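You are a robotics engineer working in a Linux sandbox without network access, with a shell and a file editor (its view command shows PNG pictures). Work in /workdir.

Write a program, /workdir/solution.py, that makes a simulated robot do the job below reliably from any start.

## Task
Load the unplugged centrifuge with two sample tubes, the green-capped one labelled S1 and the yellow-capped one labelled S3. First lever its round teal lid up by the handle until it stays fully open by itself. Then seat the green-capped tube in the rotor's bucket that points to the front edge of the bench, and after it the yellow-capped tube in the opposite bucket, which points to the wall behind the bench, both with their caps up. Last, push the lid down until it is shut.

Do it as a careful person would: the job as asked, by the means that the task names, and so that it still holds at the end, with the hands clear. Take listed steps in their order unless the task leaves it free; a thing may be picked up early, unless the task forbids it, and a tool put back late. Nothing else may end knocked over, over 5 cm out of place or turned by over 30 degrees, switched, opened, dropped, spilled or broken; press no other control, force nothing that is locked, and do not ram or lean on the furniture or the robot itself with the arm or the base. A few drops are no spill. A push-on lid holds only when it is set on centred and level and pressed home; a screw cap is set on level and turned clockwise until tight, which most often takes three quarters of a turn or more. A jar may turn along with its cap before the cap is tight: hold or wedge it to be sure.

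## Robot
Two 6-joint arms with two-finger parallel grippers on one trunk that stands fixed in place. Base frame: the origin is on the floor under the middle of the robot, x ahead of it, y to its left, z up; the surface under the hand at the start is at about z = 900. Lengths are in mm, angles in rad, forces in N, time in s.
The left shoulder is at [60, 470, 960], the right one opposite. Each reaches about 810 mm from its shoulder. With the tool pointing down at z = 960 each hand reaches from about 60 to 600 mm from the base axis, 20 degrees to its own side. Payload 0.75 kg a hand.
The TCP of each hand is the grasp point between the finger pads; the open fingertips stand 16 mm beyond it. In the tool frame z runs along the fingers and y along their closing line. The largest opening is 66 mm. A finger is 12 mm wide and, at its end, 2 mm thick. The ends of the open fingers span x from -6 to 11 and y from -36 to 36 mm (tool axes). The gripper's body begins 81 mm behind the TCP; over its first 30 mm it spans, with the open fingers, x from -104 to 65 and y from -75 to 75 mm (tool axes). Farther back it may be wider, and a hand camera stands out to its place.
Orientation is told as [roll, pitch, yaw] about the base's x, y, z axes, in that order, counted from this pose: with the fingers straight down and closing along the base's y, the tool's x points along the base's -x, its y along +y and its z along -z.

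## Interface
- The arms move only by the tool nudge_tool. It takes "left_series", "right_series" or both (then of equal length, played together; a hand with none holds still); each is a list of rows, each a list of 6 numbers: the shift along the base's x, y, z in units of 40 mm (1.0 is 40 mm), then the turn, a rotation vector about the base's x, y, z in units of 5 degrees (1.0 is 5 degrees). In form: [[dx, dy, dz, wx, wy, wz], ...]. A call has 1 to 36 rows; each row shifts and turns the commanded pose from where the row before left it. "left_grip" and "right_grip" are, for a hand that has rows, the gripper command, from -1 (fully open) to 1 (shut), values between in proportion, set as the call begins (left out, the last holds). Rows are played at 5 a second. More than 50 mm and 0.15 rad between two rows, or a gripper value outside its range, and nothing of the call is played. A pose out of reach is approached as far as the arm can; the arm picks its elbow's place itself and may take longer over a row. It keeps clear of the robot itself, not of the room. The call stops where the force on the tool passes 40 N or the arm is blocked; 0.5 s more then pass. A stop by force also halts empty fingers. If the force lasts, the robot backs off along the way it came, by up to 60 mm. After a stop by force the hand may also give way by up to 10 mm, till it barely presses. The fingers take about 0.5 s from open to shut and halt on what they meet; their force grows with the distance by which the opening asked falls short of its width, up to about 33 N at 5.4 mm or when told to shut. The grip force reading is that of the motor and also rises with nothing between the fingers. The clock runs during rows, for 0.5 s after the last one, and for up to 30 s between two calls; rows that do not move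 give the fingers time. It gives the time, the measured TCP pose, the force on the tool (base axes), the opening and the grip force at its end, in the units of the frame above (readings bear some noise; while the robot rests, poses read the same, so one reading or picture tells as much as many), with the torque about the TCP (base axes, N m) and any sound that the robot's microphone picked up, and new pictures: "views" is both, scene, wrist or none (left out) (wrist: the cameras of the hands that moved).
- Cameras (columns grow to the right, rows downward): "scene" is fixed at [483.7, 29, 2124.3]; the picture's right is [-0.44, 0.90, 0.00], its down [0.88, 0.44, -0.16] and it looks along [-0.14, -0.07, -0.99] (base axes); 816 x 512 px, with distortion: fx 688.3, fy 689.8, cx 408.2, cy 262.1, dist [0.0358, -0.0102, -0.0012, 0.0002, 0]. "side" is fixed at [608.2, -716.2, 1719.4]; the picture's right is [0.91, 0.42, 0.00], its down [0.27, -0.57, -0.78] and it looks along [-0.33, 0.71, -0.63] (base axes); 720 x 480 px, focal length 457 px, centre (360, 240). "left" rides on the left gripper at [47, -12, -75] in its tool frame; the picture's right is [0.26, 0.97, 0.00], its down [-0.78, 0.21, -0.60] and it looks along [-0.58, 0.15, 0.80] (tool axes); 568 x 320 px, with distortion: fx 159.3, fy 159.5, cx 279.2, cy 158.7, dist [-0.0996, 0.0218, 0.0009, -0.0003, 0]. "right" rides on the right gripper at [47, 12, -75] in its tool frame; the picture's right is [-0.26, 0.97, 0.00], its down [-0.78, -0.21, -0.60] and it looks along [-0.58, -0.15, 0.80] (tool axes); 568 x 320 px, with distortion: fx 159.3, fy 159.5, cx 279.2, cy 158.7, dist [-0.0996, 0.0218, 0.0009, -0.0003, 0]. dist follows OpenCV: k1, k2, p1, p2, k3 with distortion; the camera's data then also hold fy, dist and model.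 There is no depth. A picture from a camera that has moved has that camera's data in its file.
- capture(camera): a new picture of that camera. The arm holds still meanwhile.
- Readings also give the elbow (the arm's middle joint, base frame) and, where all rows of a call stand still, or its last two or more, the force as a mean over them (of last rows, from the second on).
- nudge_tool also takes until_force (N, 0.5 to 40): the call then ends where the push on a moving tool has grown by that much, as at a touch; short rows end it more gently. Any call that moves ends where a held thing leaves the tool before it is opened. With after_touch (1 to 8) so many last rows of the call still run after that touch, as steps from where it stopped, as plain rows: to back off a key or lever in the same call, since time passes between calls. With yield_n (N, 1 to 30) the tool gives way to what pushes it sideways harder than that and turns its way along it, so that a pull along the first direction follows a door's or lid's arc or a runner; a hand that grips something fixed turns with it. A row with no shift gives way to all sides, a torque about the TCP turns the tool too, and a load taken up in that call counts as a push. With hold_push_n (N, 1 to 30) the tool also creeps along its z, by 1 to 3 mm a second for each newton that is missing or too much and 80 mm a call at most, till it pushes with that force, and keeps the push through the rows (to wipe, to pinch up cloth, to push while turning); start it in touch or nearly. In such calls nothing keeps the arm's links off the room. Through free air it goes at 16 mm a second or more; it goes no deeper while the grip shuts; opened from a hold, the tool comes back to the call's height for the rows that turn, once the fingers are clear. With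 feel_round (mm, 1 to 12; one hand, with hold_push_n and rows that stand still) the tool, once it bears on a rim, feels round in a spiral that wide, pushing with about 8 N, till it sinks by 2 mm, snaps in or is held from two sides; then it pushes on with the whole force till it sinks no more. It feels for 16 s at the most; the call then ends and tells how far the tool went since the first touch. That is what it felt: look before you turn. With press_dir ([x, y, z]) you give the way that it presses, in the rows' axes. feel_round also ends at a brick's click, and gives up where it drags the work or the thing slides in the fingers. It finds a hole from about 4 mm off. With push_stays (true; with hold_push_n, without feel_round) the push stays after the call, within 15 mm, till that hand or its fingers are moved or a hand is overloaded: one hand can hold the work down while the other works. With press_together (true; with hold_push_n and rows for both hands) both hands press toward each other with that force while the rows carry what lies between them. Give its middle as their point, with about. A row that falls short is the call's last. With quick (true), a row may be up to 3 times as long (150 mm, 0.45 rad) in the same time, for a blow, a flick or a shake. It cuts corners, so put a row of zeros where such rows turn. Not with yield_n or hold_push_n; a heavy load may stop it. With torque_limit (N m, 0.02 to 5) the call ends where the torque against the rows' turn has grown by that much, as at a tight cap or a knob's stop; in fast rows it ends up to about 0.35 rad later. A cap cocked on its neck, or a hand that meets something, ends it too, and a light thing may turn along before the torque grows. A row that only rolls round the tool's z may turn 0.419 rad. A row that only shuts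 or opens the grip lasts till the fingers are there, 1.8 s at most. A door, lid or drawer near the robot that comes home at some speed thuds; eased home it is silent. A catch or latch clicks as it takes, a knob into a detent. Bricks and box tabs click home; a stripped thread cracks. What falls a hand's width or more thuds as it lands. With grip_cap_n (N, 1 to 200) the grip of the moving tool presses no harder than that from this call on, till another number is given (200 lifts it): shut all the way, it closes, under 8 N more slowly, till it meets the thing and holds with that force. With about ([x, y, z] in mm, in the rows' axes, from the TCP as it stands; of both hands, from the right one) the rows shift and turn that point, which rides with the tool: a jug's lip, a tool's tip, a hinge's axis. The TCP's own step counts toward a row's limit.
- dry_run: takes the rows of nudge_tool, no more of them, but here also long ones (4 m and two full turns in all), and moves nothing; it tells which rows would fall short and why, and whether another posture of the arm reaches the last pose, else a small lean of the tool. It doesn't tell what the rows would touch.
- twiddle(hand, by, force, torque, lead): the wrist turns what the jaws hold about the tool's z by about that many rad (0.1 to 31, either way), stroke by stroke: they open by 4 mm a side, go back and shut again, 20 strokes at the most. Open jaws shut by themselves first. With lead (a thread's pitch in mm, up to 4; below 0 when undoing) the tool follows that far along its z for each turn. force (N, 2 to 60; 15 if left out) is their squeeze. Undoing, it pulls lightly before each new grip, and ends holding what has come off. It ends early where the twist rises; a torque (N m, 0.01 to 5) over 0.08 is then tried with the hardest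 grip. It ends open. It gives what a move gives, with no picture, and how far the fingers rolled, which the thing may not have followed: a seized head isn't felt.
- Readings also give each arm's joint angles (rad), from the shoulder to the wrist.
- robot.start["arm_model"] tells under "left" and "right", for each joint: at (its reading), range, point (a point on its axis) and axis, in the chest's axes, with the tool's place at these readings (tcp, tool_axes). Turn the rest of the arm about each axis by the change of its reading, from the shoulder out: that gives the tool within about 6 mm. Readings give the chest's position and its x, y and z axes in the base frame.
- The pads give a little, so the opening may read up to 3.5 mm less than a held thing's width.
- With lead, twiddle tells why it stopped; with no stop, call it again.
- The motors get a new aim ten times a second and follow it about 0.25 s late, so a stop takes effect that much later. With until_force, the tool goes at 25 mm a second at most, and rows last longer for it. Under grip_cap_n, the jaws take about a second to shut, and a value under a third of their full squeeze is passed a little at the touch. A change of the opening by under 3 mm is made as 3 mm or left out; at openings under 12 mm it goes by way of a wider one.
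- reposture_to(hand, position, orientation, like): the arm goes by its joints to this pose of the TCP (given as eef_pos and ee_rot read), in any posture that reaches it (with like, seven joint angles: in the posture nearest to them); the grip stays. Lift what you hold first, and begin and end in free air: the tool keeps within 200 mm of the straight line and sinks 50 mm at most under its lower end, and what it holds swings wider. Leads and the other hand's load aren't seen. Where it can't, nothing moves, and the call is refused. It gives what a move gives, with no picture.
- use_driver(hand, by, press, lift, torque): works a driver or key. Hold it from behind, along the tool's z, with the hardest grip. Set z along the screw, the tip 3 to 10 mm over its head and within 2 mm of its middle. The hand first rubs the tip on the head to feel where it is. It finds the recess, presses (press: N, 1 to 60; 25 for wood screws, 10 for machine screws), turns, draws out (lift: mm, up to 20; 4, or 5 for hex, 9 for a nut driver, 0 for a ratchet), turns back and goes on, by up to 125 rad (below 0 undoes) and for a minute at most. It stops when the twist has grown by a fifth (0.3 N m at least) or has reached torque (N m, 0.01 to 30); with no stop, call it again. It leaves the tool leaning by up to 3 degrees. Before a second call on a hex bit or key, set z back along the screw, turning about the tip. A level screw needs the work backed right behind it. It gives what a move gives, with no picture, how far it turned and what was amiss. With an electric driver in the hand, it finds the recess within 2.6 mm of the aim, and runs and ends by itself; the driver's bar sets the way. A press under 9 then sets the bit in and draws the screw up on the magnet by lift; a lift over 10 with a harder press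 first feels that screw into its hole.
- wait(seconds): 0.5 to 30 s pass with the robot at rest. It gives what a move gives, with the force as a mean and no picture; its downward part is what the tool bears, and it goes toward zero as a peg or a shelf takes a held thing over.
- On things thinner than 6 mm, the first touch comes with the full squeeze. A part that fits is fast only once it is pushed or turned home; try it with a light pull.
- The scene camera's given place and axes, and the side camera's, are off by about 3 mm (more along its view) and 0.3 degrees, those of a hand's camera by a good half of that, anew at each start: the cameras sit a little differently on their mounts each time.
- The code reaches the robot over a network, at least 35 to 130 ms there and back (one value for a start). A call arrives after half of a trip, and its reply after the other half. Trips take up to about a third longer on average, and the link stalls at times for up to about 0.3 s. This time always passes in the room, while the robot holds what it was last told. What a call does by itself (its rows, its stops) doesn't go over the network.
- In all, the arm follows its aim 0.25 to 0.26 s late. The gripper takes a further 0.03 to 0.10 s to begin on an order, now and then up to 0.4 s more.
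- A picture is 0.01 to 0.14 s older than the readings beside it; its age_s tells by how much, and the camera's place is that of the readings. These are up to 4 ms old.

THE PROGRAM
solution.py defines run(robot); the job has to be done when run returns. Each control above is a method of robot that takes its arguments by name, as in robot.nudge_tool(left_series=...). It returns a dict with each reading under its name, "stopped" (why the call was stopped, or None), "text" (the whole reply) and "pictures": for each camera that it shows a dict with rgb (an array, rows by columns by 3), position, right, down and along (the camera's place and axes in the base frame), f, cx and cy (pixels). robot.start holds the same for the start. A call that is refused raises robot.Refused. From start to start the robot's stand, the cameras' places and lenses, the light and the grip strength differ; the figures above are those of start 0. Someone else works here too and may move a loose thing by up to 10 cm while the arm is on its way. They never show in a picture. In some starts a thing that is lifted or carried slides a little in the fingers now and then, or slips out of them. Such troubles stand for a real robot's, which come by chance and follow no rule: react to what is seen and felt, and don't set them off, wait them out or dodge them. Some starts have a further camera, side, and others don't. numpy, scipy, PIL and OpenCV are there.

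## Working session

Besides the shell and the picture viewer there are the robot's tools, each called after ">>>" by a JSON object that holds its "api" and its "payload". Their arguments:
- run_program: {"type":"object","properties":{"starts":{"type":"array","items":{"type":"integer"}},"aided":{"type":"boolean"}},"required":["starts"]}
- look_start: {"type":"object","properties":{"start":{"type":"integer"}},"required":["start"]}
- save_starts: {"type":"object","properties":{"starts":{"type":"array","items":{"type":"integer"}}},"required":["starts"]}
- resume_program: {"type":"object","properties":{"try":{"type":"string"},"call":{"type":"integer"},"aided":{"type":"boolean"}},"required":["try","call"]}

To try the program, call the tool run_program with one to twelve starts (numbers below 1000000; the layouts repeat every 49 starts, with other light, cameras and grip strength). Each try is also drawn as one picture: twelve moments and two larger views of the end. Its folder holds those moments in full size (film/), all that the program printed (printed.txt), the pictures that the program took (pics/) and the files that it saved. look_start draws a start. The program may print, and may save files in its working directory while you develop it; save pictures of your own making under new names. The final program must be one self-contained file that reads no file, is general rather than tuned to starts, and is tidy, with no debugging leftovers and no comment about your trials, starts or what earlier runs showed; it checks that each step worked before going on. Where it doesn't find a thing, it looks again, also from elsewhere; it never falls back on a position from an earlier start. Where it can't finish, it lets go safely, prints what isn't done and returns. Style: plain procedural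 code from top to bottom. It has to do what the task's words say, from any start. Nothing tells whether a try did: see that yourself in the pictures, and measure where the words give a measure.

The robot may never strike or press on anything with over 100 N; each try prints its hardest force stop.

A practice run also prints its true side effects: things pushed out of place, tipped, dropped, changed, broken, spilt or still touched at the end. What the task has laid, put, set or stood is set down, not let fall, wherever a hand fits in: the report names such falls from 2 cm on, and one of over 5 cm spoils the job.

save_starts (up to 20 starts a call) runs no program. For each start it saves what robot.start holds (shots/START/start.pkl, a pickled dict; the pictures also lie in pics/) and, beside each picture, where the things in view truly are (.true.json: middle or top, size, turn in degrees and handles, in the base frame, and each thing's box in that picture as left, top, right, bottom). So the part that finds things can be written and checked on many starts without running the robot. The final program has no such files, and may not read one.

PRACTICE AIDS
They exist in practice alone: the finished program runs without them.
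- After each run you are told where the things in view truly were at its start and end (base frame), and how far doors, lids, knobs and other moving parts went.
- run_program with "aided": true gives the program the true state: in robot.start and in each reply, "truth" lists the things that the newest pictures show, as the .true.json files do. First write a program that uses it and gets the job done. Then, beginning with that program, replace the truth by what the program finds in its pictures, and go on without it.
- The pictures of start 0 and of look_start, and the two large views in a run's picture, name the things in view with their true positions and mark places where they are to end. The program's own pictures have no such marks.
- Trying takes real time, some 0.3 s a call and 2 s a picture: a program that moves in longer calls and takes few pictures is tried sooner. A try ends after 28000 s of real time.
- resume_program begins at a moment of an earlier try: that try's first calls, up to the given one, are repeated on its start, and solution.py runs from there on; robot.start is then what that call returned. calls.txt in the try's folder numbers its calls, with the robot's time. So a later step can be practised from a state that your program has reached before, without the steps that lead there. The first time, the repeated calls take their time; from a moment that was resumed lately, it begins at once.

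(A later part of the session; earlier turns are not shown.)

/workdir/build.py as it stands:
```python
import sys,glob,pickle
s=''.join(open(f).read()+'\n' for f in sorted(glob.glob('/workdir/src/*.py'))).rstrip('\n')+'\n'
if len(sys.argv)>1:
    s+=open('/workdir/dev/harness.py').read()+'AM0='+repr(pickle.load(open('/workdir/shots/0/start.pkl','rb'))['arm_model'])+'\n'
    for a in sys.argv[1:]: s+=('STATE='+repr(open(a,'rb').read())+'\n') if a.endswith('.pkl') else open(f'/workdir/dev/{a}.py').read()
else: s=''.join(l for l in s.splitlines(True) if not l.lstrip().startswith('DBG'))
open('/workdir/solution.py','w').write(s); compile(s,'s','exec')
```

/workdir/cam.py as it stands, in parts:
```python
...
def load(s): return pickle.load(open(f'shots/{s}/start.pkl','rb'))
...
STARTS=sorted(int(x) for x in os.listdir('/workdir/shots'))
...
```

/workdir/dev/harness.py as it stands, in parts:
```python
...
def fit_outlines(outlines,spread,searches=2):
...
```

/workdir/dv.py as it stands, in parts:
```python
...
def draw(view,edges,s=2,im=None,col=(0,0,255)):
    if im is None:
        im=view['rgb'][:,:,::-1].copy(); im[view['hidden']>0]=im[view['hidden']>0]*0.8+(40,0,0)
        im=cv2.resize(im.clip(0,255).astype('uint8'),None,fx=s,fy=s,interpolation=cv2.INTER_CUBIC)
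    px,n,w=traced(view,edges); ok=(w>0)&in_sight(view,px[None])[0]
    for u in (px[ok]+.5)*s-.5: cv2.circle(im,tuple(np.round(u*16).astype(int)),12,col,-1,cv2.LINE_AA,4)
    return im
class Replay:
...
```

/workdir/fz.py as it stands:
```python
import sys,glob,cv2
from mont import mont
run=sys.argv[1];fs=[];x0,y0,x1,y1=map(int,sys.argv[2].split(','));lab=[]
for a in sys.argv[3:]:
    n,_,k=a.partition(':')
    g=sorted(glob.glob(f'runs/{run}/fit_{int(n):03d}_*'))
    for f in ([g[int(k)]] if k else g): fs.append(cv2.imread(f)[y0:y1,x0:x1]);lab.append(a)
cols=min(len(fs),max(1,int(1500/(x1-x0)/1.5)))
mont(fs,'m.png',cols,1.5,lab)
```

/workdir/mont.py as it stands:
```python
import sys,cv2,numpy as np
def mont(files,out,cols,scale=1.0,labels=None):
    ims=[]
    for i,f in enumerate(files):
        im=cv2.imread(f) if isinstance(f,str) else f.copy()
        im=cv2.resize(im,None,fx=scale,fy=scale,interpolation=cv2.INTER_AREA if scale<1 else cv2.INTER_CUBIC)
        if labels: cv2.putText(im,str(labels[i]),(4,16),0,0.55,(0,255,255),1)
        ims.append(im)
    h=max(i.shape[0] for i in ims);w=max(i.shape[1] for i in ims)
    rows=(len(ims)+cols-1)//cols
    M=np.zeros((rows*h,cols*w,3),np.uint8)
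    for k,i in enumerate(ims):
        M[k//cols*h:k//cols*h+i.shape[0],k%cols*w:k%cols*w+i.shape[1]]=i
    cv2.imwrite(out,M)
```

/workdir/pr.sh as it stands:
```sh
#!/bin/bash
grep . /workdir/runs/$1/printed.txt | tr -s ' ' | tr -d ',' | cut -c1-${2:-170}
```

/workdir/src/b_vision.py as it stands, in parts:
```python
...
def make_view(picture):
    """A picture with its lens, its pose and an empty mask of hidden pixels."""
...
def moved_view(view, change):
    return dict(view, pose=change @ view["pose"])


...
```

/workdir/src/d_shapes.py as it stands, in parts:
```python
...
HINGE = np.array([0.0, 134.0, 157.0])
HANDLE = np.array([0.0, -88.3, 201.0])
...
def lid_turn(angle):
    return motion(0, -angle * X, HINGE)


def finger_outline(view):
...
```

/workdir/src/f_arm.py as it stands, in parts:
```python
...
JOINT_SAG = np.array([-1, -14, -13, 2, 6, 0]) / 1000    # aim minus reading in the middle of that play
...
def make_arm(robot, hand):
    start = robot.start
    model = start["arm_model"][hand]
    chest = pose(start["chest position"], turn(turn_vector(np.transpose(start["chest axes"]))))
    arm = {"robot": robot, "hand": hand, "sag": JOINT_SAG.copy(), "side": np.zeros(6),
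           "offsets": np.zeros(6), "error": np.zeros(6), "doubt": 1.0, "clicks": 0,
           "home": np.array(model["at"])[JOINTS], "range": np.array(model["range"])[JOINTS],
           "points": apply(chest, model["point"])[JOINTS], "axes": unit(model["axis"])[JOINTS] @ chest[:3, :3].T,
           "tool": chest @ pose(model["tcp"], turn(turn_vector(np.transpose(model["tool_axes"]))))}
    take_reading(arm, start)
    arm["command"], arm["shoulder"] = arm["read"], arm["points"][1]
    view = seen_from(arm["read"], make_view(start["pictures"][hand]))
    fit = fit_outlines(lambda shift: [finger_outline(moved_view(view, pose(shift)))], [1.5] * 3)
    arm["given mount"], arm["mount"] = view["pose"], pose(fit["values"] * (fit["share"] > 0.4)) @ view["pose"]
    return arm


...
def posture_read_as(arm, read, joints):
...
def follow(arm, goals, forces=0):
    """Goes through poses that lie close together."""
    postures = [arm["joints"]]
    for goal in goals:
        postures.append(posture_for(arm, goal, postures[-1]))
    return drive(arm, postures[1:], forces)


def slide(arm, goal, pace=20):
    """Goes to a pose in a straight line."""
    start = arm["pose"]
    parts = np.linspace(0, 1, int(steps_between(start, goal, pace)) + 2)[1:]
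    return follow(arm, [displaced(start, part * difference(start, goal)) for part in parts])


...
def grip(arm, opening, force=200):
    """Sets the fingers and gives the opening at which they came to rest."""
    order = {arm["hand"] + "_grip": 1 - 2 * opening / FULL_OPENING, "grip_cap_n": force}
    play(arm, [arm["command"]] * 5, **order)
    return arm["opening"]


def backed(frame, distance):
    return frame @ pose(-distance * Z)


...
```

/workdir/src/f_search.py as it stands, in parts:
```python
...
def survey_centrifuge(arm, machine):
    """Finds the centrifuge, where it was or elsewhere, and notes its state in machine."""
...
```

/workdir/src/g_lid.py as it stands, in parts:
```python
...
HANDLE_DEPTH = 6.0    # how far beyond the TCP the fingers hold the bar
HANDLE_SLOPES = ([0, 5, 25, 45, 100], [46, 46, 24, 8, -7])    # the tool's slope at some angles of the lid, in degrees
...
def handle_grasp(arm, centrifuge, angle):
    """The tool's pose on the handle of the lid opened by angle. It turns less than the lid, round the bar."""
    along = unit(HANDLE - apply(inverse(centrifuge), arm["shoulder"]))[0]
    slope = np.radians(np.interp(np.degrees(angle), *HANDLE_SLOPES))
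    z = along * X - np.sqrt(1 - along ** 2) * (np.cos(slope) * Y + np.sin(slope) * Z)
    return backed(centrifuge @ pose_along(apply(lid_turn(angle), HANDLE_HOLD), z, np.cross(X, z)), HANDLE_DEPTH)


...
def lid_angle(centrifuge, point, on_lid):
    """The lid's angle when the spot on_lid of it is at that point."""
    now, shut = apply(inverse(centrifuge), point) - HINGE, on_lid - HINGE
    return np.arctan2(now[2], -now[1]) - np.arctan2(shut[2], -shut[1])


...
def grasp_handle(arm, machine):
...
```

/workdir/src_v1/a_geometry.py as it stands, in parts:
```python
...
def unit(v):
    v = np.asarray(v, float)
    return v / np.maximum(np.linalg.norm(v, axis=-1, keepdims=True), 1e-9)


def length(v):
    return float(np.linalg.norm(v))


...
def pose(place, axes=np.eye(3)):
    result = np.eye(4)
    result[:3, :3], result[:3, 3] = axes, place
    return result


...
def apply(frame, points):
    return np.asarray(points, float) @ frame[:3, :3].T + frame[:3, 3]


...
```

View /workdir/m.png

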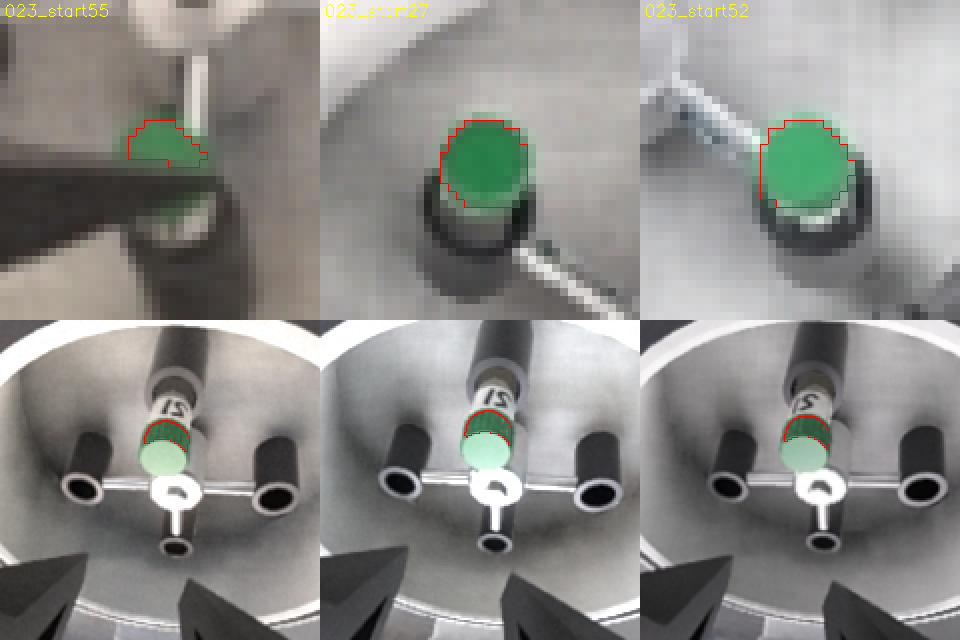

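```bash
cd /workdir && ./pr.sh 023_start52 150 | sed -n '/CHECKPOINT green/,/\[54\] miss/p'; ./pr.sh 023_start29 130 | grep -v 'stopped in' | head -16;  ./pr.sh 023_start29 60 | grep 'stopped in' | cut -c1-36 | tr '\n' ' '; ls runs/023_start52 | grep fit_0[2-5] | tr '\n' ' '
```

```text
CHECKPOINT green 24
 fit[26] share 0.81 sup 103 [ 1.1 -0.8 0.1]
 fit[29] share 0.80 sup 108 [-0.1 0.3 0.7 -1.2 -0.7 0.7]
 believe r [-1.1 4.2 6.9] [-2.2 -2.8 5.8] offsets [ 1.3 -0.3 -0.4 -2.2 -0.4 -4.3] [-1.4 0.3 0.6]
 fit[30] share 0.84 sup 93 [-0. 0.1 -0.1 -0.1 -0.1 -0. ]
 believe r [-0.1 0.2 -0.3] [-0.1 -0. 0. ] offsets [ 1.3 -0.3 -0.4 -2.3 -0.4 -4.3] [-1.4 0.4 0.5]
 fit[30] share 0.58 sup 45 [ 0.1 -0. -0. ]
 fit[32] share 0.76 sup 71 [-0. -0.4 0.3 0.6 -0.1 0.1]
 believe r [-0.1 -1.2 0.6] [ 0.3 -0.1 0. ] offsets [ 1.2 -0.4 -0.3 -2.1 -0.4 -4.4] [-1.8 -0.2 0.6]
 fit[32] share 0.53 sup 47 [-0. -0.1 0.3]
 fit[36] share 0.67 sup 48 [-0.1 -0.2 0.1 0.3 0. 0.1]
 believe r [-0.4 -0.6 0.2] [0.2 0.1 0. ] offsets [ 1.1 -0.5 -0.3 -1.9 -0.4 -4.6] [-2. -0.5 0.6]
 fit[36] share 0.53 sup 46 [-0. 0.1 -0.3]
[40] gripped r t 89.7 [ 442.1 -206.1 953.4] err [ 1.7 -2.1 2.9] [ 1.4 -2.4 0. ] F [-3. -3. 10.] gap 14.7 q [0.64 0.28 1.59 -0.11 1.09 0.79]
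 hold[45] r share 0.28 slid [-1.4 -0.7 -3.2] [-0.2 -1.4 -0. ] cap [45.8 1.1 6.8] tilt -77.0
 fit[46] share 0.66 sup 58 [ 0.5 -0.1 -1.1 -0.3 -0.3]
 believe r [ 5.8 -9.5 -4.7] [-0.9 0.6 -0.8] offsets [ 0.1 -0.3 -0.2 -3. -0.5 -3.9] [-1. -1.8 0.5]
[46] miss 76.3 r t 100.0 [ 438.9 -190.7 1067.7] err [ 23.4 -42.2 -18.5] [-1.2 0.7 -1. ] F [16. 6. 1.] gap 14.7 q [0.35 -0.0 1.92 1.26 0.82 0.81]
 hold[48] r share 0.32 slid [ 4.6 1. -1.6] [-0.9 2.8 0. ] cap [45.3 3.6 -2.7] tilt -72.8
 fit[49] share 0.64 sup 57 [-0.4 -0.1 0.7 0.1 -0.1]
 believe r [-1.9 1.5 2. ] [-0.4 -0.5 -0.2] offsets [ 0.4 -0.5 -0.3 -3.5 -0.8 -3.7] [-2. -1.5 1. ]
[49] miss 23.1 r t 104.0 [ 414.8 -149. 1090.1] err [ 10.4 -20.5 -5.6] [-1.4 -0.4 -0.6] F [ 6. 0. -5.] gap 14.7 q [0.48 -0.04 1.89 1.21 0.73 0.94]
 hold[51] r share 0.29 slid [-0.6 0.3 -3.9] [ 1.7 -1.3 0. ] cap [45. 0.6 6.1] tilt -76.9
 fit[52] share 0.62 sup 55 [-0.4 0.2 -0.6 -0.1 -0.1]
 believe r [ 0.4 -0.3 -0.6] [-0.3 0.4 -0.4] offsets [ 0.4 -0.5 -0.3 -3.8 -0.9 -3.1] [-2. -1.3 1.1]
[52] miss 2.3 r t 107.2 [ 405.3 -131. 1096.1] err [ 1.1 -2.2 0.1] [-0.9 0.6 -0.9] F [-4. -6. -4.] gap 14.7 q [0.53 -0.04 1.88 1.19 0.69 1.0]
 hold[54] r share 0.35 slid [ 0.7 -2.9 -0.2] [-2.4 19.5 0. ] cap [ 43.1 1.2 -11.9] tilt -56.1
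 fit[55] share 0.42 sup 32 [-0.2 0.5 -0.3 0.6 -0.4]
 believe r [ 2.2 -0.5 1.4] [-0.8 -2.2 -0.7] offsets [ 0.5 -0.6 -0.4 -4.4 -2. -4.1] [-2.8 -0.9 1.1]
[55] miss 16.5 r t 110.2 [ 407. -130.1 1099.4] err [ 2.9 -3.6 -0.5] [13.3 2.3 11. ] F [1. 1. 0.] gap 14.7 q [0.54 -0.04 1.88 1.2 0.69 0.99]
 hold[59] r share 0.58 slid [-1. -1.8 -4.9] [ 2.8 -22. -0. ] cap [45. -3.5 8.2] tilt -78.0
 fit[60] share 0.54 sup 47 [-0.4 -0.2 1.3 -0.5 -0.4]
 believe r [-3.1 1.1 -0. ] [-0.4 1.1 -1.9] offsets [ 0.9 -0.7 -0.4 -5.6 -1.6 -1.4] [-4.1 0.1 1.8]
[60] miss 19.8 r t 116.8 [ 401.3 -127.3 1101.1] err [-3.8 2.3 -0.7] [-18.3 -3.6 -15.2] F [-3. -1. -8.] gap 14.7 q [0.7 -0.07 1.79 0.38 0.6 1.78]
 hold[64] r share 0.58 slid [-0.6 -0.1 -0.5] [-0.7 0.9 0. ] cap [44.6 -3. 8.2] tilt -77.2
 fit[65] share 0.66 sup 58 [2.6 3.6 1.5 0.1 0.8]
 believe r [ 4. -2.3 6.4] [ 2.1 -0.1 1.9] offsets [ 0. -0.6 -0.8 -3.6 -0.2 -3.2] [-1.6 -1.1 1.7]
[65] miss 9.7 r t 124.2 [ 408.7 -133.8 1107.4] err [ 4. -3.2 5.8] [3. 0.4 1.6] F [ 2. -0. 5.] gap 14.7 q [0.49 -0.02 1.88 1.36 0.78 0.84]
 hold[70] r share 0.54 slid [0.6 0. 0. ] [-0.1 1.4 0. ] cap [44.5 -2.9 6.7] tilt -75.7
 fit[71] share 0.64 sup 57 [ 0.2 0.5 0.5 0. -0.2]
 believe r [ 0. -0.6 1.1] [-0.4 -0.1 -0.4] offsets [ 0. -0.7 -0.9 -4. -0.3 -2.9] [-2.1 -1.2 2.1]
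[71] miss 4.6 r t 130.9 [ 405.5 -132.4 1104.2] err [ 0.8 -2.2 3.2] [0.6 0. 1.1] F [ 6. 6. -4.] gap 14.7 q [0.51 -0.03 1.88 1.27 0.73 0.91]
[73] gripped l t 136.7 [ 372.3 -94.8 1127.8] F [-1. 2. 3.] gap 17.8 q [1.05 0.33 1.33 0.14 0.29 -0.88]
 fit[79] share 0.72 sup 161 [-0.4 0.2 -0. -0.2 -1.6 0.2 -0.1]
 believe l [-2. -0. -0.7] [-0.4 -1.3 0.1] offsets [ 1. 0.5 -0.1 -2.7 -0.5 -0.1] [ 0.5 -3.7 0.4]
 hold[79] l share 0.63 slid [-0.1 0.3 0.4] [-0.2 -0. -0. ] cap [2.8 0.3 9.6] tilt 38.0
 fit[82] share 0.70 sup 171 [ 0.2 0.3 0.2 -0.3 0.3 0. 0.1]
 believe l [0.4 0.6 0.3] [-0.1 0.1 0. ] offsets [ 0.9 0.4 -0.1 -2.6 -0.5 -0.2] [ 0.5 -3.6 0.4]
 hold[82] l share 0.66 slid [-0.2 -0.3 -0. ] [ 0. -0.1 0. ] cap [3. 0. 9.5] tilt 37.9
 fit[84] share 0.68 sup 148 [ 0.2 -0.1 -0.5 -0.2 0.4 -0. 0. ]
 believe l [ 0.1 -0. -0.2] [-0. 0. -0.] offsets [ 0.9 0.5 -0.1 -2.6 -0.5 -0.2] [ 0.5 -3.6 0.4]
 hold[84] l share 0.56 slid [-0.3 0.3 0.2] [-0.4 -0. 0. ] cap [3.1 0.3 9.2] tilt 37.8
[84] line [-0.7 0.1 5.7] l t 160.0 [ 383. 47.7 1087.8] F [ 2. -5. 6.] gap 17.8 q [1.05 0.23 1.32 -0.41 1.1 0.8]
 fit[86] share 0.67 sup 126 [ 0.4 -0.1 0.3 -0.2 0.2 -0. -0.1]
 believe l [ 0.1 -0. 0.1] [-0. 0. -0.] offsets [ 0.9 0.5 -0.2 -2.6 -0.5 -0.2] [ 0.6 -3.6 0.4]
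[86] push [-0.4 -0.1 -8.8] l t 163.8 [ 383.5 47.7 1073.4] F [ 2. -4. 6.] gap 17.8 q [1.05 0.23 1.36 -0.42 1.06 0.82]
 fit[88] share 0.67 sup 99 [-0.6 0.6 0. -0.4 0.4 0.1 0.2]
 believe l [-0.3 0.2 0. ] [-0. 0. 0.] offsets [ 0.9 0.4 -0.1 -2.5 -0.5 -0.2] [ 0.5 -3.5 0.4]
[88] push [ -0.5 0.3 -20.2] l t 166.2 [ 383.4 47.8 1061.9] F [ 2. -5. 6.] gap 17.8 q [1.04 0.23 1.4 -0.42 1.03 0.84]
 fit[90] share 0.64 sup 78 [ 0.6 -0.3 -0. -0.5 0.3 -0.1 0.1]
 believe l [ 0.2 -0.1 -0. ] [-0. 0. -0.] offsets [ 0.8 0.5 -0.2 -2.5 -0.5 -0.2] [ 0.6 -3.6 0.4]
[90] push [ -0.5 0.4 -28.6] l t 168.7 [ 383.4 47.9 1053.6] F [ 2. -4. 7.] gap 17.8 q [1.04 0.23 1.43 -0.43 1.0 0.85]
 hold[91] l share 0.74 slid [-0.7 0.3 0.3] [0.9 1.1 0. ] cap [3.5 0.7 8.5] tilt 38.9
 seated 0.3333333333333333
 seated 1.0
CHECKPOINT yellow 98
 fit[100] share 0.83 sup 105 [ 1. -0.8 0.2]
 fit[103] share 0.81 sup 109 [-0.8 0.9 -0.7 0.1 0.1 0.9]
 believe r [-6.2 12. -5.2] [2.1 1.5 3. ] offsets [ 0.6 -0.5 -0.5 -1.2 -0.5 -5.3] [-2.1 -0.9 0.9]
 fit[104] share 0.88 sup 96 [-0.1 -0.1 0. 0.2 -0.1 0.1]
 believe r [-0.1 -0.2 0.1] [ 0.1 -0. 0.1] offsets [ 0.5 -0.6 -0.5 -1.1 -0.5 -5.5] [-2.3 -1.1 0.9]
 fit[104] share 0.62 sup 48 [ 0.1 0. -0.1]
 fit[107] share 0.75 sup 69 [-0.3 -0. -0.1 0.1 -0. 0.4]
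 believe r [-0.7 0.1 -0.4] [0.1 0.1 0.3] offsets [ 0.5 -0.6 -0.4 -0.9 -0.5 -5.8] [-2.5 -1.2 0.8]
 fit[107] share 0.57 sup 50 [ 0. 0.1 -0.1]
 fit[110] share 0.68 sup 52 [-0.1 -0. -0. 0. 0. 0.2]
 believe r [-0.3 -0.1 -0.2] [0. 0.1 0.2] offsets [ 0.5 -0.6 -0.4 -0.9 -0.4 -6. ] [-2.6 -1.3 0.8]
 fit[110] share 0.55 sup 49 [ 0. 0. -0.]
[114] gripped r t 205.7 [ 442.9 -316. 953.7] err [ 1.8 -2.3 3.2] [ 1.3 -2.8 0.3] F [ 8. 2. 19.] gap 14.7 q [0.41 0.11 1.84 -0.07 0.98 0.56]
 hold[119] r share 0.30 slid [ 2. 0.9 -4.3] [ 0.6 -0.3 0. ] cap [44.1 2.7 2.9] tilt -75.6
 fit[120] share 0.72 sup 63 [ 0.1 -0.8 -1.1 -0.7 0. ]
 believe r [ 0.1 -6.1 -11. ] [-0.1 2.3 -0.7] offsets [-0.1 -0.3 0.4 -1.5 -0.2 -4.5] [-2.4 -2.4 -0.8]
[120] miss 74.0 r t 215.8 [ 431.8 -186.9 1061.9] err [ 17.3 -39.3 -24.3] [-0.2 2.3 -0.6] F [16. 5. -0.] gap 14.7 q [0.35 0.01 1.93 1.3 0.84 0.79]
 hold[122] r share 0.28 slid [ 0.1 0.5 -0.7] [ 0.9 0.2 -0. ] cap [48. 1.9 3.3] tilt -75.1
 fit[123] share 0.69 sup 60 [-0.2 0. 0.7 0.2 0. ]
 believe r [-0.9 1.3 2.5] [-0.1 -0.7 0.3] offsets [ 0.1 -0.4 0.2 -1.5 -0.2 -5. ] [-2.7 -2.2 -0.4]
[123] miss 23.8 r t 219.9 [ 414.5 -148.3 1090.1] err [ 10.6 -20.8 -5.7] [-0.7 -0.3 0.1] F [ 2. -1. -9.] gap 14.7 q [0.47 -0.03 1.88 1.23 0.75 0.91]
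 hold[128] r share 0.33 slid [-0.3 0.4 -3.7] [ 2.4 3.5 -0. ] cap [44.8 0.7 1.9] tilt -71.7
 fit[129] share 0.68 sup 59 [ 0.1 -0.1 0.3 -0.1 0.1]
 believe r [-0.6 -0.4 -0.2] [0.2 0.5 0. ] offsets [-0. -0.4 0.3 -1.4 -0. -4.6] [-2.7 -2.5 -0.4]
[129] miss 3.1 r t 227.0 [ 403. -131.1 1094.1] err [-1.1 -3.1 -1.6] [-0.4 0.6 -0.5] F [ 5. 6. -4.] gap 14.7 q [0.53 -0.04 1.88 1.2 0.69 0.98]
 hold[131] r share 0.34 slid [-2.3 -0.5 -4.4] [3.4 3.8 0. ] cap [44.5 -1. 3.7] tilt -71.4
 fit[132] share 0.66 sup 58 [-0.2 -0.2 0.1 0.1 0. ]
 believe r [-0. 0.4 -0.1] [ 0. -0.4 0.2] offsets [ 0. -0.4 0.3 -1.3 -0.1 -5.2] [-2.7 -2.4 -0.6]
[132] miss 1.5 r t 230.1 [ 403. -128.8 1096.5] err [-1.2 -0.7 0.9] [ 0.1 -0.3 -0.5] F [10. 5. -0.] gap 14.7 q [0.54 -0.04 1.88 1.21 0.68 0.97]
[133] gripped l t 234.8 [ 371.4 -94.6 1130.3] F [-5. 6. -1.] gap 18.1 q [1.04 0.33 1.3 0.16 0.32 -0.89]
 fit[139] share 0.70 sup 157 [-0.1 -0. 0. 0.1 -0.3 0.2 -0.3]
 believe l [-0.8 -0.5 -0.1] [ 0.1 -0.3 0. ] offsets [ 1. 0.5 -0.1 -2.8 -0.5 -0.1] [ 0.3 -3.6 0.3]
 hold[139] l share 0.68 slid [-1.4 0.4 1. ] [-0.3 -0.7 0. ] cap [2. 0. 8.] tilt 39.1
 fit[143] share 0.75 sup 65 [-0.1 -0. 0.7 -0.2 0.2 0. -0.1]
 believe l [-0.1 -0. 1.1] [-0. 0. 0.] offsets [ 1. 0.4 -0.2 -2.7 -0.5 -0.1] [ 0.4 -3.7 0.5]
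 hold[143] l share 0.75 slid [ 0.3 0.4 -0.2] [-0.5 0.2 -0. ] cap [1.9 0.4 8.3] tilt 39.2
 fit[145] share 0.76 sup 60 [ 0. 0. 0. -0. 0.1 0. -0.1]
 believe l [0. 0. 0.] [-0. 0. 0.] offsets [ 1. 0.4 -0.2 -2.7 -0.5 -0.1] [ 0.4 -3.7 0.5]
 hold[145] l share 0.73 slid [-0.6 -0.2 0.2] [ 0.2 -0.3 0. ] cap [2.2 0.2 7.8] tilt 38.9
[145] line [1. 0.8 7.6] l t 259.3 [ 494.6 48.2 1088.1] F [ 16. -18. 9.] gap 17.8 q [0.85 0.48 0.93 -0.3 1.14 0.56]
 fit[147] share 0.63 sup 44 [-0.4 0.9 -0.3 -0.2 -0.1 -0.1 0.2]
 believe l [-0.1 0.4 -0.1] [-0. -0. -0.] offsets [ 1. 0.4 -0.2 -2.7 -0.4 -0.1] [ 0.2 -3.5 0.5]
[147] push [-0.2 0.1 -9. ] l t 263.0 [ 494.1 47.4 1071.5] F [ 16. -18. 6.] gap 17.8 q [0.85 0.48 0.98 -0.3 1.1 0.57]
 fit[149] share 0.68 sup 56 [ 0.9 1. -0.1 -0.7 -0.2 -0.1 0.1]
 believe l [ 0.3 0.4 -0.1] [-0. -0. -0.] offsets [ 0.9 0.4 -0.2 -2.7 -0.5 -0.1] [ 0.2 -3.4 0.5]
[149] push [ -0.1 -0.1 -18.2] l t 265.2 [ 494.5 47.6 1062.3] F [ 14. -16. 7.] gap 17.8 q [0.85 0.48 1.01 -0.3 1.08 0.59]
 fit[151] share 0.62 sup 59 [ 0.1 0.6 -0.7 -0.9 0.2 -0.1 -0. ]
 believe l [ 0.1 0.2 -0.3] [-0.1 0. -0. ] offsets [ 0.9 0.4 -0.1 -2.7 -0.5 -0.2] [ 0.2 -3.3 0.4]
[151] push [ 0.3 0.5 -30.5] l t 267.4 [ 494.8 47.9 1050. ] F [ 17. -18. 8.] gap 17.8 q [0.85 0.48 1.06 -0.31 1.04 0.6]
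 hold[152] l share 0.85 slid [-0.5 -0.1 0.1] [ 0. 0.9 -0. ] cap [2.5 0.1 7.4] tilt 39.7
 seated 0.8333333333333334
 seated 1.0
CHECKPOINT shut 159
 fit[161] share 0.61 sup 264 [ 0. -0. 0. 0. 0.]
 fit[161] share 0.61 sup 264 [ 0. -0. 0. 0.1 0. ]
 fit[165] share 0.35 sup 31 [-0.3 -0.2 0.3 -0.7 -0. 0.2]
 believe l [-1.4 -1.2 1.8] [-1.1 0.3 -0.1] offsets [ 1.1 0.4 0. -1.9 -0.3 0.2] [-0.4 -3.6 0.1]
[168] aim 66.0 lid 67.3 l t 310.3 [ 427.6 138.5 1241.7] F [-10. 9. -6.] gap 0.0 q [0.45 -0.11 1.61 1.2 0.75 -1.22]
[169] aim 25.9 lid 27.2 l t 316.9 [ 424.5 36. 1164.3] F [-11. 11. -8.] gap 0.0 q [0.78 0.1 1.43 0.39 0.58 -0.4]
[170] aim 9.7 lid 10.6 l t 320.4 [ 424.9 14.2 1116.4] F [-10. 13. -8.] gap 0.0 q [0.85 0.2 1.4 0.17 0.6 -0.16]
[171] aim 6.9 lid 8.0 l t 322.0 [ 424. 11.7 1108.8] F [-5. 9. 1.] gap 0.0 q [0.86 0.21 1.39 0.13 0.61 -0.12]
 [172] t=323.6 ['heard: click']
[172] aim 4.0 lid 4.9 l t 323.6 [ 424.4 9.4 1099.2] F [-9. 13. -6.] gap 0.0 q [0.86 0.23 1.39 0.11 0.62 -0.09]
[173] aim 1.1 lid 2.5 l t 325.3 [ 424.4 8.3 1091.7] F [-4. 6. 1.] gap 0.0 q [0.87 0.24 1.39 0.09 0.62 -0.06]
[174] aim -1.7 lid 2.3 l t 326.9 [ 424. 6.3 1091.4] F [ 2. -2. 9.] gap 0.0 q [0.87 0.24 1.39 0.08 0.61 -0.05]
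 fit[177] share 0.59 sup 94 [-0.1 0.1 0.3 -0.3 0. ]
 fit[177] share 0.59 sup 94 [-0.1 0.1 0.3 0.2 0. ]
[177] seen lid 0.8 l t 334.4 [ 297.9 469.8 1216.1] F [12. -1. 11.] gap 0.0 q [-0.04 -0.28 1.32 0.04 2.09 -0.03]
Done: both tubes are seated and the lid is shut.
real 666 calls 177
 fit[1] share 0.46 sup 72 [ 0.1 -0.7 0. ]
 fit[1] share 0.46 sup 72 [ 0. -0. 0.1]
 fit[4] share 0.49 sup 60 [ 0.6 -0.3 -0.6 0.8 1.6 -0.3]
 believe l [ 8.4 3.4 -6.8] [ 4.1 1.2 -0.8] offsets [-0.8 0.4 0. 0.6 1.3 -3.1] [ 3.4 -2.4 1.9]
 fit[6] share 0.50 sup 49 [-0.1 -0.2 -0.2 0.4 0.5 -0.4]
 believe l [-0.2 -0.7 -0.5] [ 0.3 0.3 -0.3] offsets [-0.8 0.5 0. 1. 1.4 -3.6] [ 3.8 -2.8 2.1]
[10] aim 3.8 lid 3.8 l t 21.6 [ 523.8 -33. 1118.7] F [-2. 4. -4.] gap 9.8 q [0.9 0.56 0.89 -0.35 0.64 1.44]
[11] aim 4.4 lid 4.4 l t 23.2 [ 524.6 -32.2 1121.1] F [-4. 8. -8.] gap 9.8 q [0.89 0.55 0.89 -0.33 0.64 1.41]
[12] aim 7.8 lid 7.8 l t 25.3 [ 527.9 -28.4 1133.5] F [-6. 10. -9.] gap 9.8 q [0.89 0.55 0.88 -0.32 0.64 1.41]
[13] aim 7.0 lid 7.0 l t 26.4 [ 527.5 -29.1 1130.6] F [ -8. 14. -12.] gap 9.8 q [0.88 0.54 0.91 -0.32 0.6 1.42]
[14] aim 9.5 lid 9.5 l t 28.1 [ 527.8 -25.8 1139.7] F [-12. 18. -14.] gap 9.8 q [0.88 0.53 0.9 -0.29 0.61 1.42]
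[15] aim 9.5 lid 9.5 l t 29.4 [ 527.9 -25.6 1139.7] F [ -9. 15. -13.] gap 9.8 q [0.87 0.52 0.92 -0.28 0.58 1.42]
[16] aim 9.7 lid 9.7 l t 31.0 [ 529.1 -25.3 1140.4] F [ -9. 12. -11.] gap 9.8 q [0.87 0.51 0.93 -0.27 0.56 1.42]
[17] aim 9.9 lid 9.9 l t 32.5 [ 529.5 -25. 1141.2] F [-10. 12. -11.] gap 9.8 q [0.87 0.51 0.94 -0.26 0.55 1.41]
[18] aim 10.3 lid 10.3 l t 34.0 [ 529.3 -24.5 1142.4] F [-10. 14. -10.] gap 9.8 q [0.87 0.51 0.94 -0.27 0.55 1.42]
[19] aim 11.0 lid 11.0 l t 35.5 [ 529.3 -23.3 1145.1] F [-12. 16. -12.] gap 9.8 q [0.86 0.5 0.94 -0.25 0.55 1.42]
 [10] t=21.6 stopped in row 10 (left  [11] t=23.2 stopped in row 5 (left   [12] t=25.3 stopped in row 6 (left   [13] t=26.4 stopped in row 3 (left   [14] t=28.1 stopped in row 5 (left   [15] t=29.4 stopped in row 4 (left   [16] t=31.0 stopped in row 5 (left   [17] t=32.5 stopped in row 4 (left   [18] t=34.0 stopped in row 5 (left   [19] t=35.5 stopped in row 5 (left   [20] t=36.9 stopped in row 4 (left   [21] t=38.4 stopped in row 4 (left   [22] t=39.9 stopped in row 5 (left   [23] t=41.2 stopped in row 4 (left   [24] t=42.5 stopped in row 4 (left   [25] t=43.9 stopped in row 4 (left   [40] t=72.6 stopped in row 8 (left   [41] t=74.5 stopped in row 7 (left   [42] t=76.7 stopped in row 8 (left  fit_021_008_0.jpg fit_021_009_0.jpg fit_026_010_0.jpg fit_029_011_0.jpg fit_030_012_0.jpg fit_030_013_0.jpg fit_032_014_0.jpg fit_032_015_0.jpg fit_036_016_0.jpg fit_036_017_0.jpg fit_045_018_0.jpg fit_046_019_0.jpg fit_048_020_0.jpg fit_049_021_0.jpg fit_051_022_0.jpg fit_052_023_0.jpg fit_054_024_0.jpg fit_055_025_0.jpg fit_059_026_0.jpg 
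```

```bash
cd /workdir && python fz.py 023_start52 400,40,730,560 36:1 45 59; python - <<'E'
import pickle,numpy as np
for e in pickle.load(open(f'/workdir/runs/023_start52/log.pkl','rb')):
    if (31<e[0]<43 or 108<e[0]<116) and e[1]=='nudge_tool':
        k=[k for k in e[2] if 'series' in k][0];R=np.array(e[2][k])
        print(e[0],k[0],len(R),(R.sum(0)*[40,40,40,5,5,5]).round(1).tolist(),e[3]['right_eef_pos'],np.round(e[3]['right_wrist_force']).tolist(),e[3]['right_finger_gap'])
E
```

```text
33 r 6 [0.0, 0.0, 0.0, 0.0, 0.0, 0.0] [432.9, -208.2, 982.0] [-0.0, -0.0, 5.0] 35.9
34 r 5 [5.7, 1.8, -27.1, -0.3, -0.0, 1.6] [439.3, -206.1, 955.9] [2.0, 2.0, 7.0] 35.9
35 r 3 [0.3, -1.7, -4.3, -0.2, -0.3, 0.2] [439.0, -208.2, 950.1] [3.0, 3.0, 6.0] 35.9
37 r 3 [2.1, -0.5, -6.6, 0.7, -0.9, -1.4] [441.8, -207.5, 946.4] [9.0, 8.0, 16.0] 36.1
38 r 3 [-0.8, -0.7, -2.9, 0.1, 0.1, -0.3] [441.9, -207.5, 946.5] [7.0, 8.0, 17.0] 36.1
39 r 3 [-1.1, -0.7, -3.0, 0.1, 0.1, -0.2] [442.0, -207.9, 946.6] [9.0, 8.0, 18.0] 35.9
40 r 6 [0.0, 0.0, 0.0, 0.0, 0.0, 0.0] [443.1, -210.1, 946.3] [-3.0, -3.0, 10.0] 14.7
41 r 9 [-10.5, 0.3, 96.9, 1.4, -2.1, 0.6] [431.1, -211.4, 1014.2] [2.0, 0.0, -9.0] 14.7
42 l 6 [0.0, 0.0, 0.0, 0.0, 0.0, 0.0] [431.3, -210.9, 1015.1] [3.0, 2.0, -8.0] 14.7
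109 r 5 [5.8, 0.1, -26.2, -0.1, 1.0, -0.8] [438.1, -315.6, 950.1] [-1.0, 1.0, 5.0] 35.7
111 r 3 [2.0, -0.7, -7.1, 0.1, -1.4, 0.2] [441.8, -316.1, 945.9] [7.0, 4.0, 17.0] 35.5
112 r 3 [-2.1, 1.5, -3.0, 0.6, 0.3, -0.2] [441.8, -316.2, 945.9] [9.0, 2.0, 19.0] 35.7
113 r 3 [-1.9, 0.9, -2.9, 0.4, 0.2, 0.0] [441.8, -316.2, 946.1] [9.0, 4.0, 22.0] 35.9
114 r 6 [0.0, 0.0, 0.0, 0.0, 0.0, 0.0] [442.3, -317.3, 945.9] [8.0, 2.0, 19.0] 14.7
115 r 9 [-8.4, -0.2, 95.8, 1.2, -2.6, 0.9] [429.1, -316.2, 1014.5] [2.0, -1.0, -9.0] 14.7
```

View /workdir/m.png

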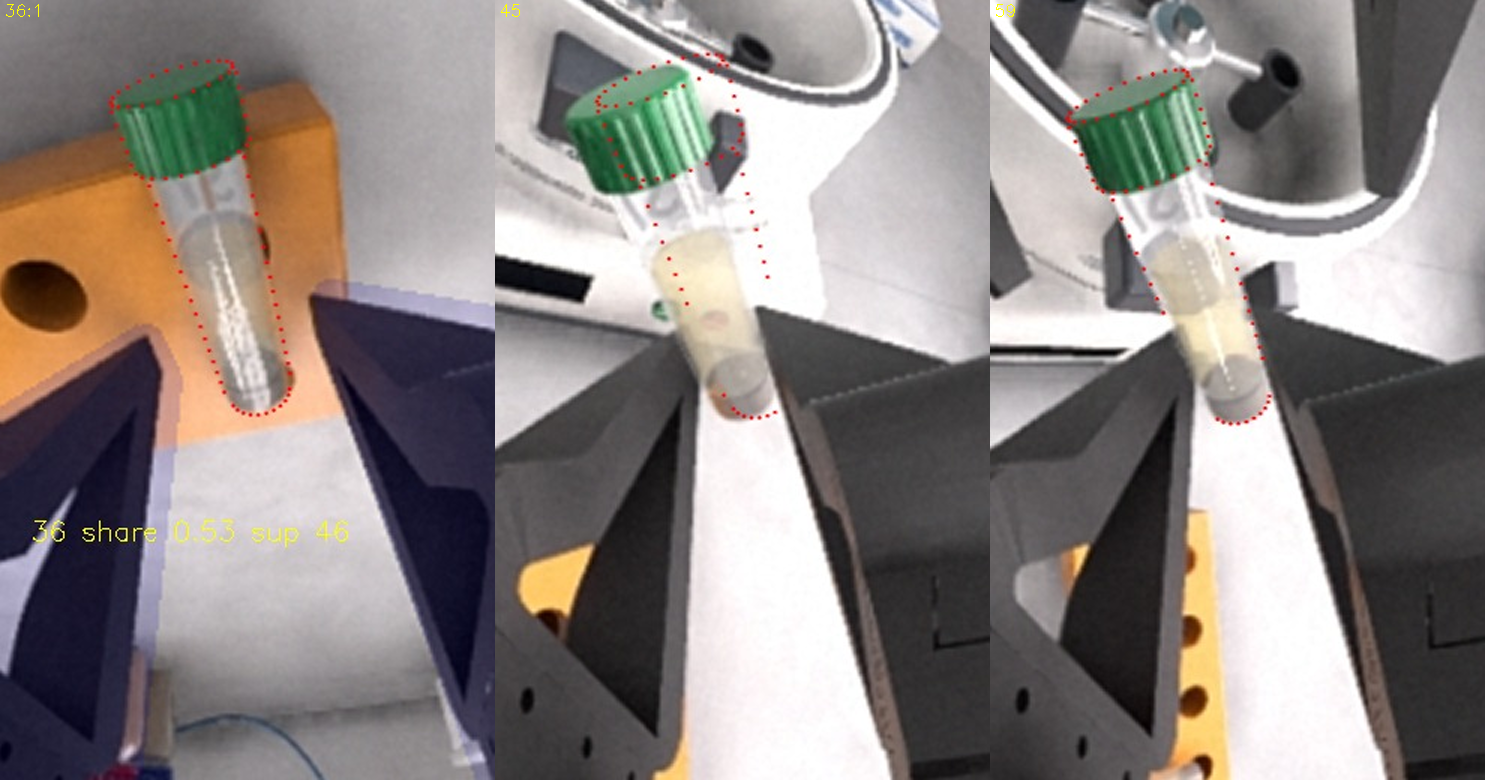

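```bash
cd /workdir && cat > x41.py <<'E'
from dv import *
np.set_printoptions(precision=1,suppress=True)
ims=[]
for d in sorted(glob.glob('runs/023_*')):
    R=Replay(d[5:]);out=[]
    for h in('left','right'):
        a=make_arm(R,h);view=dict(make_view(R.start['pictures'][h]),pose=a['given mount'])
        f=fit_outlines(lambda s:[finger_outline(moved_view(view,pose(s)))],[1.5]*3)
        g=fit_outlines(lambda s:[finger_outline(moved_view(view,pose(s)))],[3]*3,6)
        out.append('%s %.2f %s | %.2f %s'%(h[0],f['share'],f['values'],g['share'],g['values']))
        if d.endswith('52'): ims.append(draw(*finger_outline(moved_view(view,pose(f['values']))))[150:640,200:950])
    print(d[9:],*out)
mont(ims,'m.png',2,1,['l','r'])
E
python x41.py
```

```text
start25 l 0.78 [ 0.4  3.1 -1.5] | 0.78 [ 0.4  3.1 -1.6] r 0.70 [-2.1 -0.9 -1.2] | 0.69 [-2.1 -0.9 -1.3]
start26 l 0.80 [ 2.1  0.6 -1. ] | 0.81 [ 2.2  0.6 -1. ] r 0.72 [ 1.2  1.2 -0.1] | 0.73 [ 1.2  1.2 -0.2]
start27 l 0.73 [-0.9  2.5 -0.4] | 0.72 [-0.9  2.5 -0.5] r 0.85 [-1.7  1.  -1.6] | 0.86 [-1.7  1.  -1.6]
start28 l 0.80 [-0.2  2.5  2. ] | 0.80 [-0.2  2.6  2.1] r 0.82 [-1.  -1.2  0.2] | 0.83 [-1.1 -1.2  0.2]
start29 l 0.75 [ 0.8  0.5 -2.7] | 0.75 [ 0.9  0.5 -2.9] r 0.76 [ 1.9 -0.1  0.7] | 0.76 [ 1.9 -0.1  0.7]
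start52 l 0.91 [ 1.2  1.2 -0.9] | 0.92 [ 1.2  1.2 -0.9] r 0.59 [ 0.3 -0.3  1.7] | 0.76 [ 2.8  2.5 -4.6]
start55 l 0.81 [ 2.   2.2 -1.8] | 0.81 [ 2.   2.2 -1.9] r 0.80 [-1.1 -0.5  2.6] | 0.81 [-1.2 -0.6  2.7]
start68 l 0.82 [ 2.8 -0.2 -0.5] | 0.82 [ 2.8 -0.2 -0.5] r 0.72 [-0.3 -0.4 -0.8] | 0.72 [-0.3 -0.4 -0.9]
```

View /workdir/m.png

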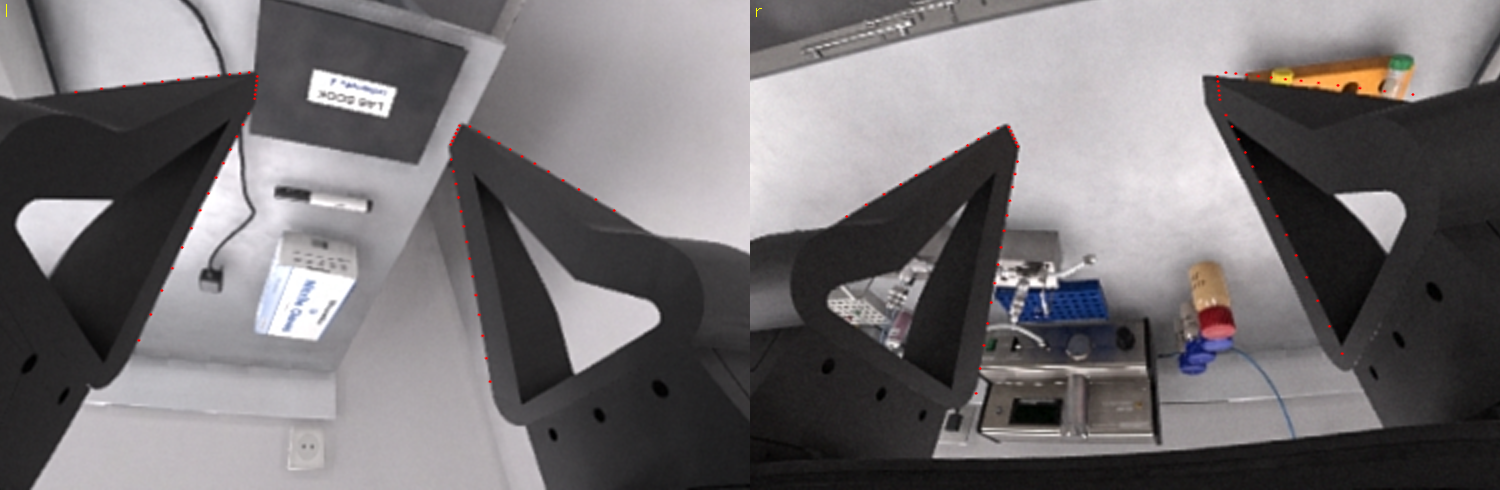

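```bash
cd /workdir && cat > x42.py <<'E'
from dv import *
from multiprocessing import Pool
np.set_printoptions(precision=1,suppress=True)
def one(s):
    class R: start=load(s)
    out=[]
    for h in('left','right'):
        a=make_arm(R,h);view=dict(make_view(R.start['pictures'][h]),pose=a['given mount'])
        f=fit_outlines(lambda s:[finger_outline(moved_view(view,pose(s)))],[3]*3,6)
        g=fit_outlines(lambda s:[finger_outline(moved_view(view,pose(s)))],[5]*3,14)
        out.append((s,h,f['share'],f['values'],g['share'],g['values']))
    return out
if __name__=='__main__':
    cv2.setNumThreads(1);A=sum(Pool(2).map(one,STARTS),[])
    for a in A:
        if a[2]<.66 or length(a[3]-a[5])>.5: print(a)
    V=np.array([a[3] for a in A]);print(V.mean(0),V.std(0),np.abs(V).max(0),np.percentile([a[2] for a in A],[0,10,50]).round(2).tolist())
E
sed -i 's/moved_view(view, pose(shift)))\], \[1.5\] \* 3)/moved_view(view, pose(shift)))], [3] * 3, 6)/' src/f_arm.py
cat > dev/p7.py <<'E'
VERB=False
def main(robot):
    global HANDLE_SLOPES
    L=make_arm(robot,'left');M={};survey_centrifuge(L,M);B=M['body']
    print('grasp',grasp_handle(L,M));L['sag']=JOINT_SAG.copy()
    def la(): return lid_angle(B,apply(L['pose'],HANDLE_DEPTH*Z),HANDLE)
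    def tang(a): return (B@lid_turn(a))[:3,:3]@unit(np.cross(HANDLE-HINGE,X))
    def rep(tag,a1,st):
        F=np.array(DEV['read']['left_wrist_force']);T=np.array(DEV['read']['left_wrist_torque']);r=unit(apply(L['pose'],-200*Z)-L['shoulder']);s=unit(np.cross(Z,r))
        print(tag,'aim %.1f lid %.1f'%(np.degrees(a1),np.degrees(la())),'out %.0f up %.0f side %.0f T %.1f'%(F@r,F@np.cross(r,s),F@s,T@s),'lag',np.round(1000*(posture_read_as(L,L['command'],L['joints'])-L['joints']-JOINT_SAG))[[0,1,2,4]].astype(int).tolist(),L['joints'][[1,2,4]].round(2).tolist(),'STOP' if st else '')
    def go(a0,a1,f,tag,out=0):
        A=np.linspace(a0,a1,int(abs(a1-a0)/.02)+2)[1:]
        st=follow(L,[handle_grasp(L,B,a) for a in A],[f(a)*tang(a)+out*np.cross(B[:3,0],tang(a)) for a in A]);rep(tag,a1,st)
        return st
    rep('held',0,0)
    for push,out,sl in((9,0,HANDLE_SLOPES),(9,7,HANDLE_SLOPES),(13,0,HANDLE_SLOPES),(9,0,([0,25,60,100],[46,40,0,-7]))):
        a=la();HANDLE_SLOPES=sl
        for b in(.04,.08,.14,.22,.32,.45)+((.55,.7) if sl[1][1]==40 else ()):
            if go(a,b,lambda x:push*np.cos(x),'push %d %d'%(push,out),out): break
            a=b
        go(la(),.06,lambda x:0,'down');go(.06,-.01,lambda x:-3,'down')
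    slide(L,L['pose']);grip(L,32);slide(L,backed(L['pose'],70))
E
python build.py p7; (time OMP_NUM_THREADS=1 OPENBLAS_NUM_THREADS=1 python x42.py) 2>&1 | tail -20
```

```text
(41, 'right', np.float64(0.6398689977995506), array([ 3.6,  1.3, -1.1]), np.float64(0.6366474960144192), array([ 3.7,  1.3, -1.1]))
(5001, 'right', np.float64(0.6376663831148541), array([-0.6, -0.3,  0.5]), np.float64(0.6371316421592066), array([-0.6, -0.3,  0.5]))
[ 0.1  0.4 -0.2] [1.6 1.2 1.8] [4.  3.3 6.3] [0.64, 0.71, 0.79]

real	1m28.736s
user	2m35.022s
sys	0m11.368s
```

>>> {"api": "run_program", "payload": {"starts": [29], "aided": true}}

```text
start 29: the program ran to its end; ended at 65 s after 36 calls; force stops 6, the hardest at 40 N; side effects: none; picture: runs/024_start29/film.png
truly, at the start (base frame, mm): centrifuge lid middle [540.0, 51.0, 1063.0], turned to -0.0 degrees (shut 0.0, open 100.0); sample tube middle [522.0, -200.0, 938.0], turned -90.0 degrees; sample tube middle [522.0, -320.0, 938.0], turned -90.0 degrees; notebook cover middle [490.0, 500.0, 912.0], turned to -0.0 degrees (shut 0.0, open 175.0); notebook middle [490.0, 500.0, 905.0], turned -90.0 degrees; tube cap middle [493.0, -320.0, 938.0], turned -90.0 degrees; bench centrifuge cord middle [557.0, 328.0, 911.0]; tube cap middle [493.0, -200.0, 938.0], turned -90.0 degrees; tube stand middle [540.0, -260.0, 915.0], turned -90.0 degrees; marker pen middle [650.0, 500.0, 909.0], turned -90.0 degrees
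truly, at the end (base frame, mm): centrifuge lid middle [539.0, 51.0, 1072.0], turned to 4.1 degrees (shut 0.0, open 100.0); sample tube middle [522.0, -200.0, 938.0], turned -90.0 degrees; sample tube middle [522.0, -320.0, 938.0], turned -90.0 degrees; centrifuge rotor middle [539.0, 49.0, 994.0], turned to -0.1 degrees (shut 0.0, open 360.0); bench centrifuge middle [539.0, 51.0, 976.0], turned 0.0 degrees; centrifuge start button middle [568.0, -83.0, 942.0], slid to -0.0 (shut 0.0, open 3.0); centrifuge stop button middle [596.0, -83.0, 942.0], slid to -0.0 (shut 0.0, open 3.0); centrifuge mains switch middle [633.0, -86.0, 941.0], turned to -12.0 degrees (shut -12.0, open 12.0); tube cap middle [493.0, -200.0, 938.0], turned -90.0 degrees; tube cap middle [493.0, -320.0, 938.0], turned -90.0 degrees; tube stand middle [540.0, -260.0, 915.0], turned -90.0 degrees; bench centrifuge cord middle [557.0, 328.0, 911.0]
truly, parts that move: centrifuge lid turns from 0 (shut) to 100 (open) degrees: -0 at the start, -0 to 24.7 on the way, 4.1 at the end; notebook cover turns from 0 (shut) to 175 (open) degrees: -0 at the start, -0 to -0 on the way, -0 at the end; centrifuge rotor turns from 0 (shut) to 360 (open) degrees: -0 at the start, -0.1 to -0 on the way, -0.1 at the end; centrifuge start button slides from 0 (shut) to 3 (open) mm: -0 at the start, -0 to -0 on the way, -0 at the end; centrifuge stop button slides from 0 (shut) to 3 (open) mm: -0 at the start, -0 to -0 on the way, -0 at the end; centrifuge mains switch turns from -12 (shut) to 12 (open) degrees: -12 at the start, -12 to -12 on the way, -12 at the end
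```

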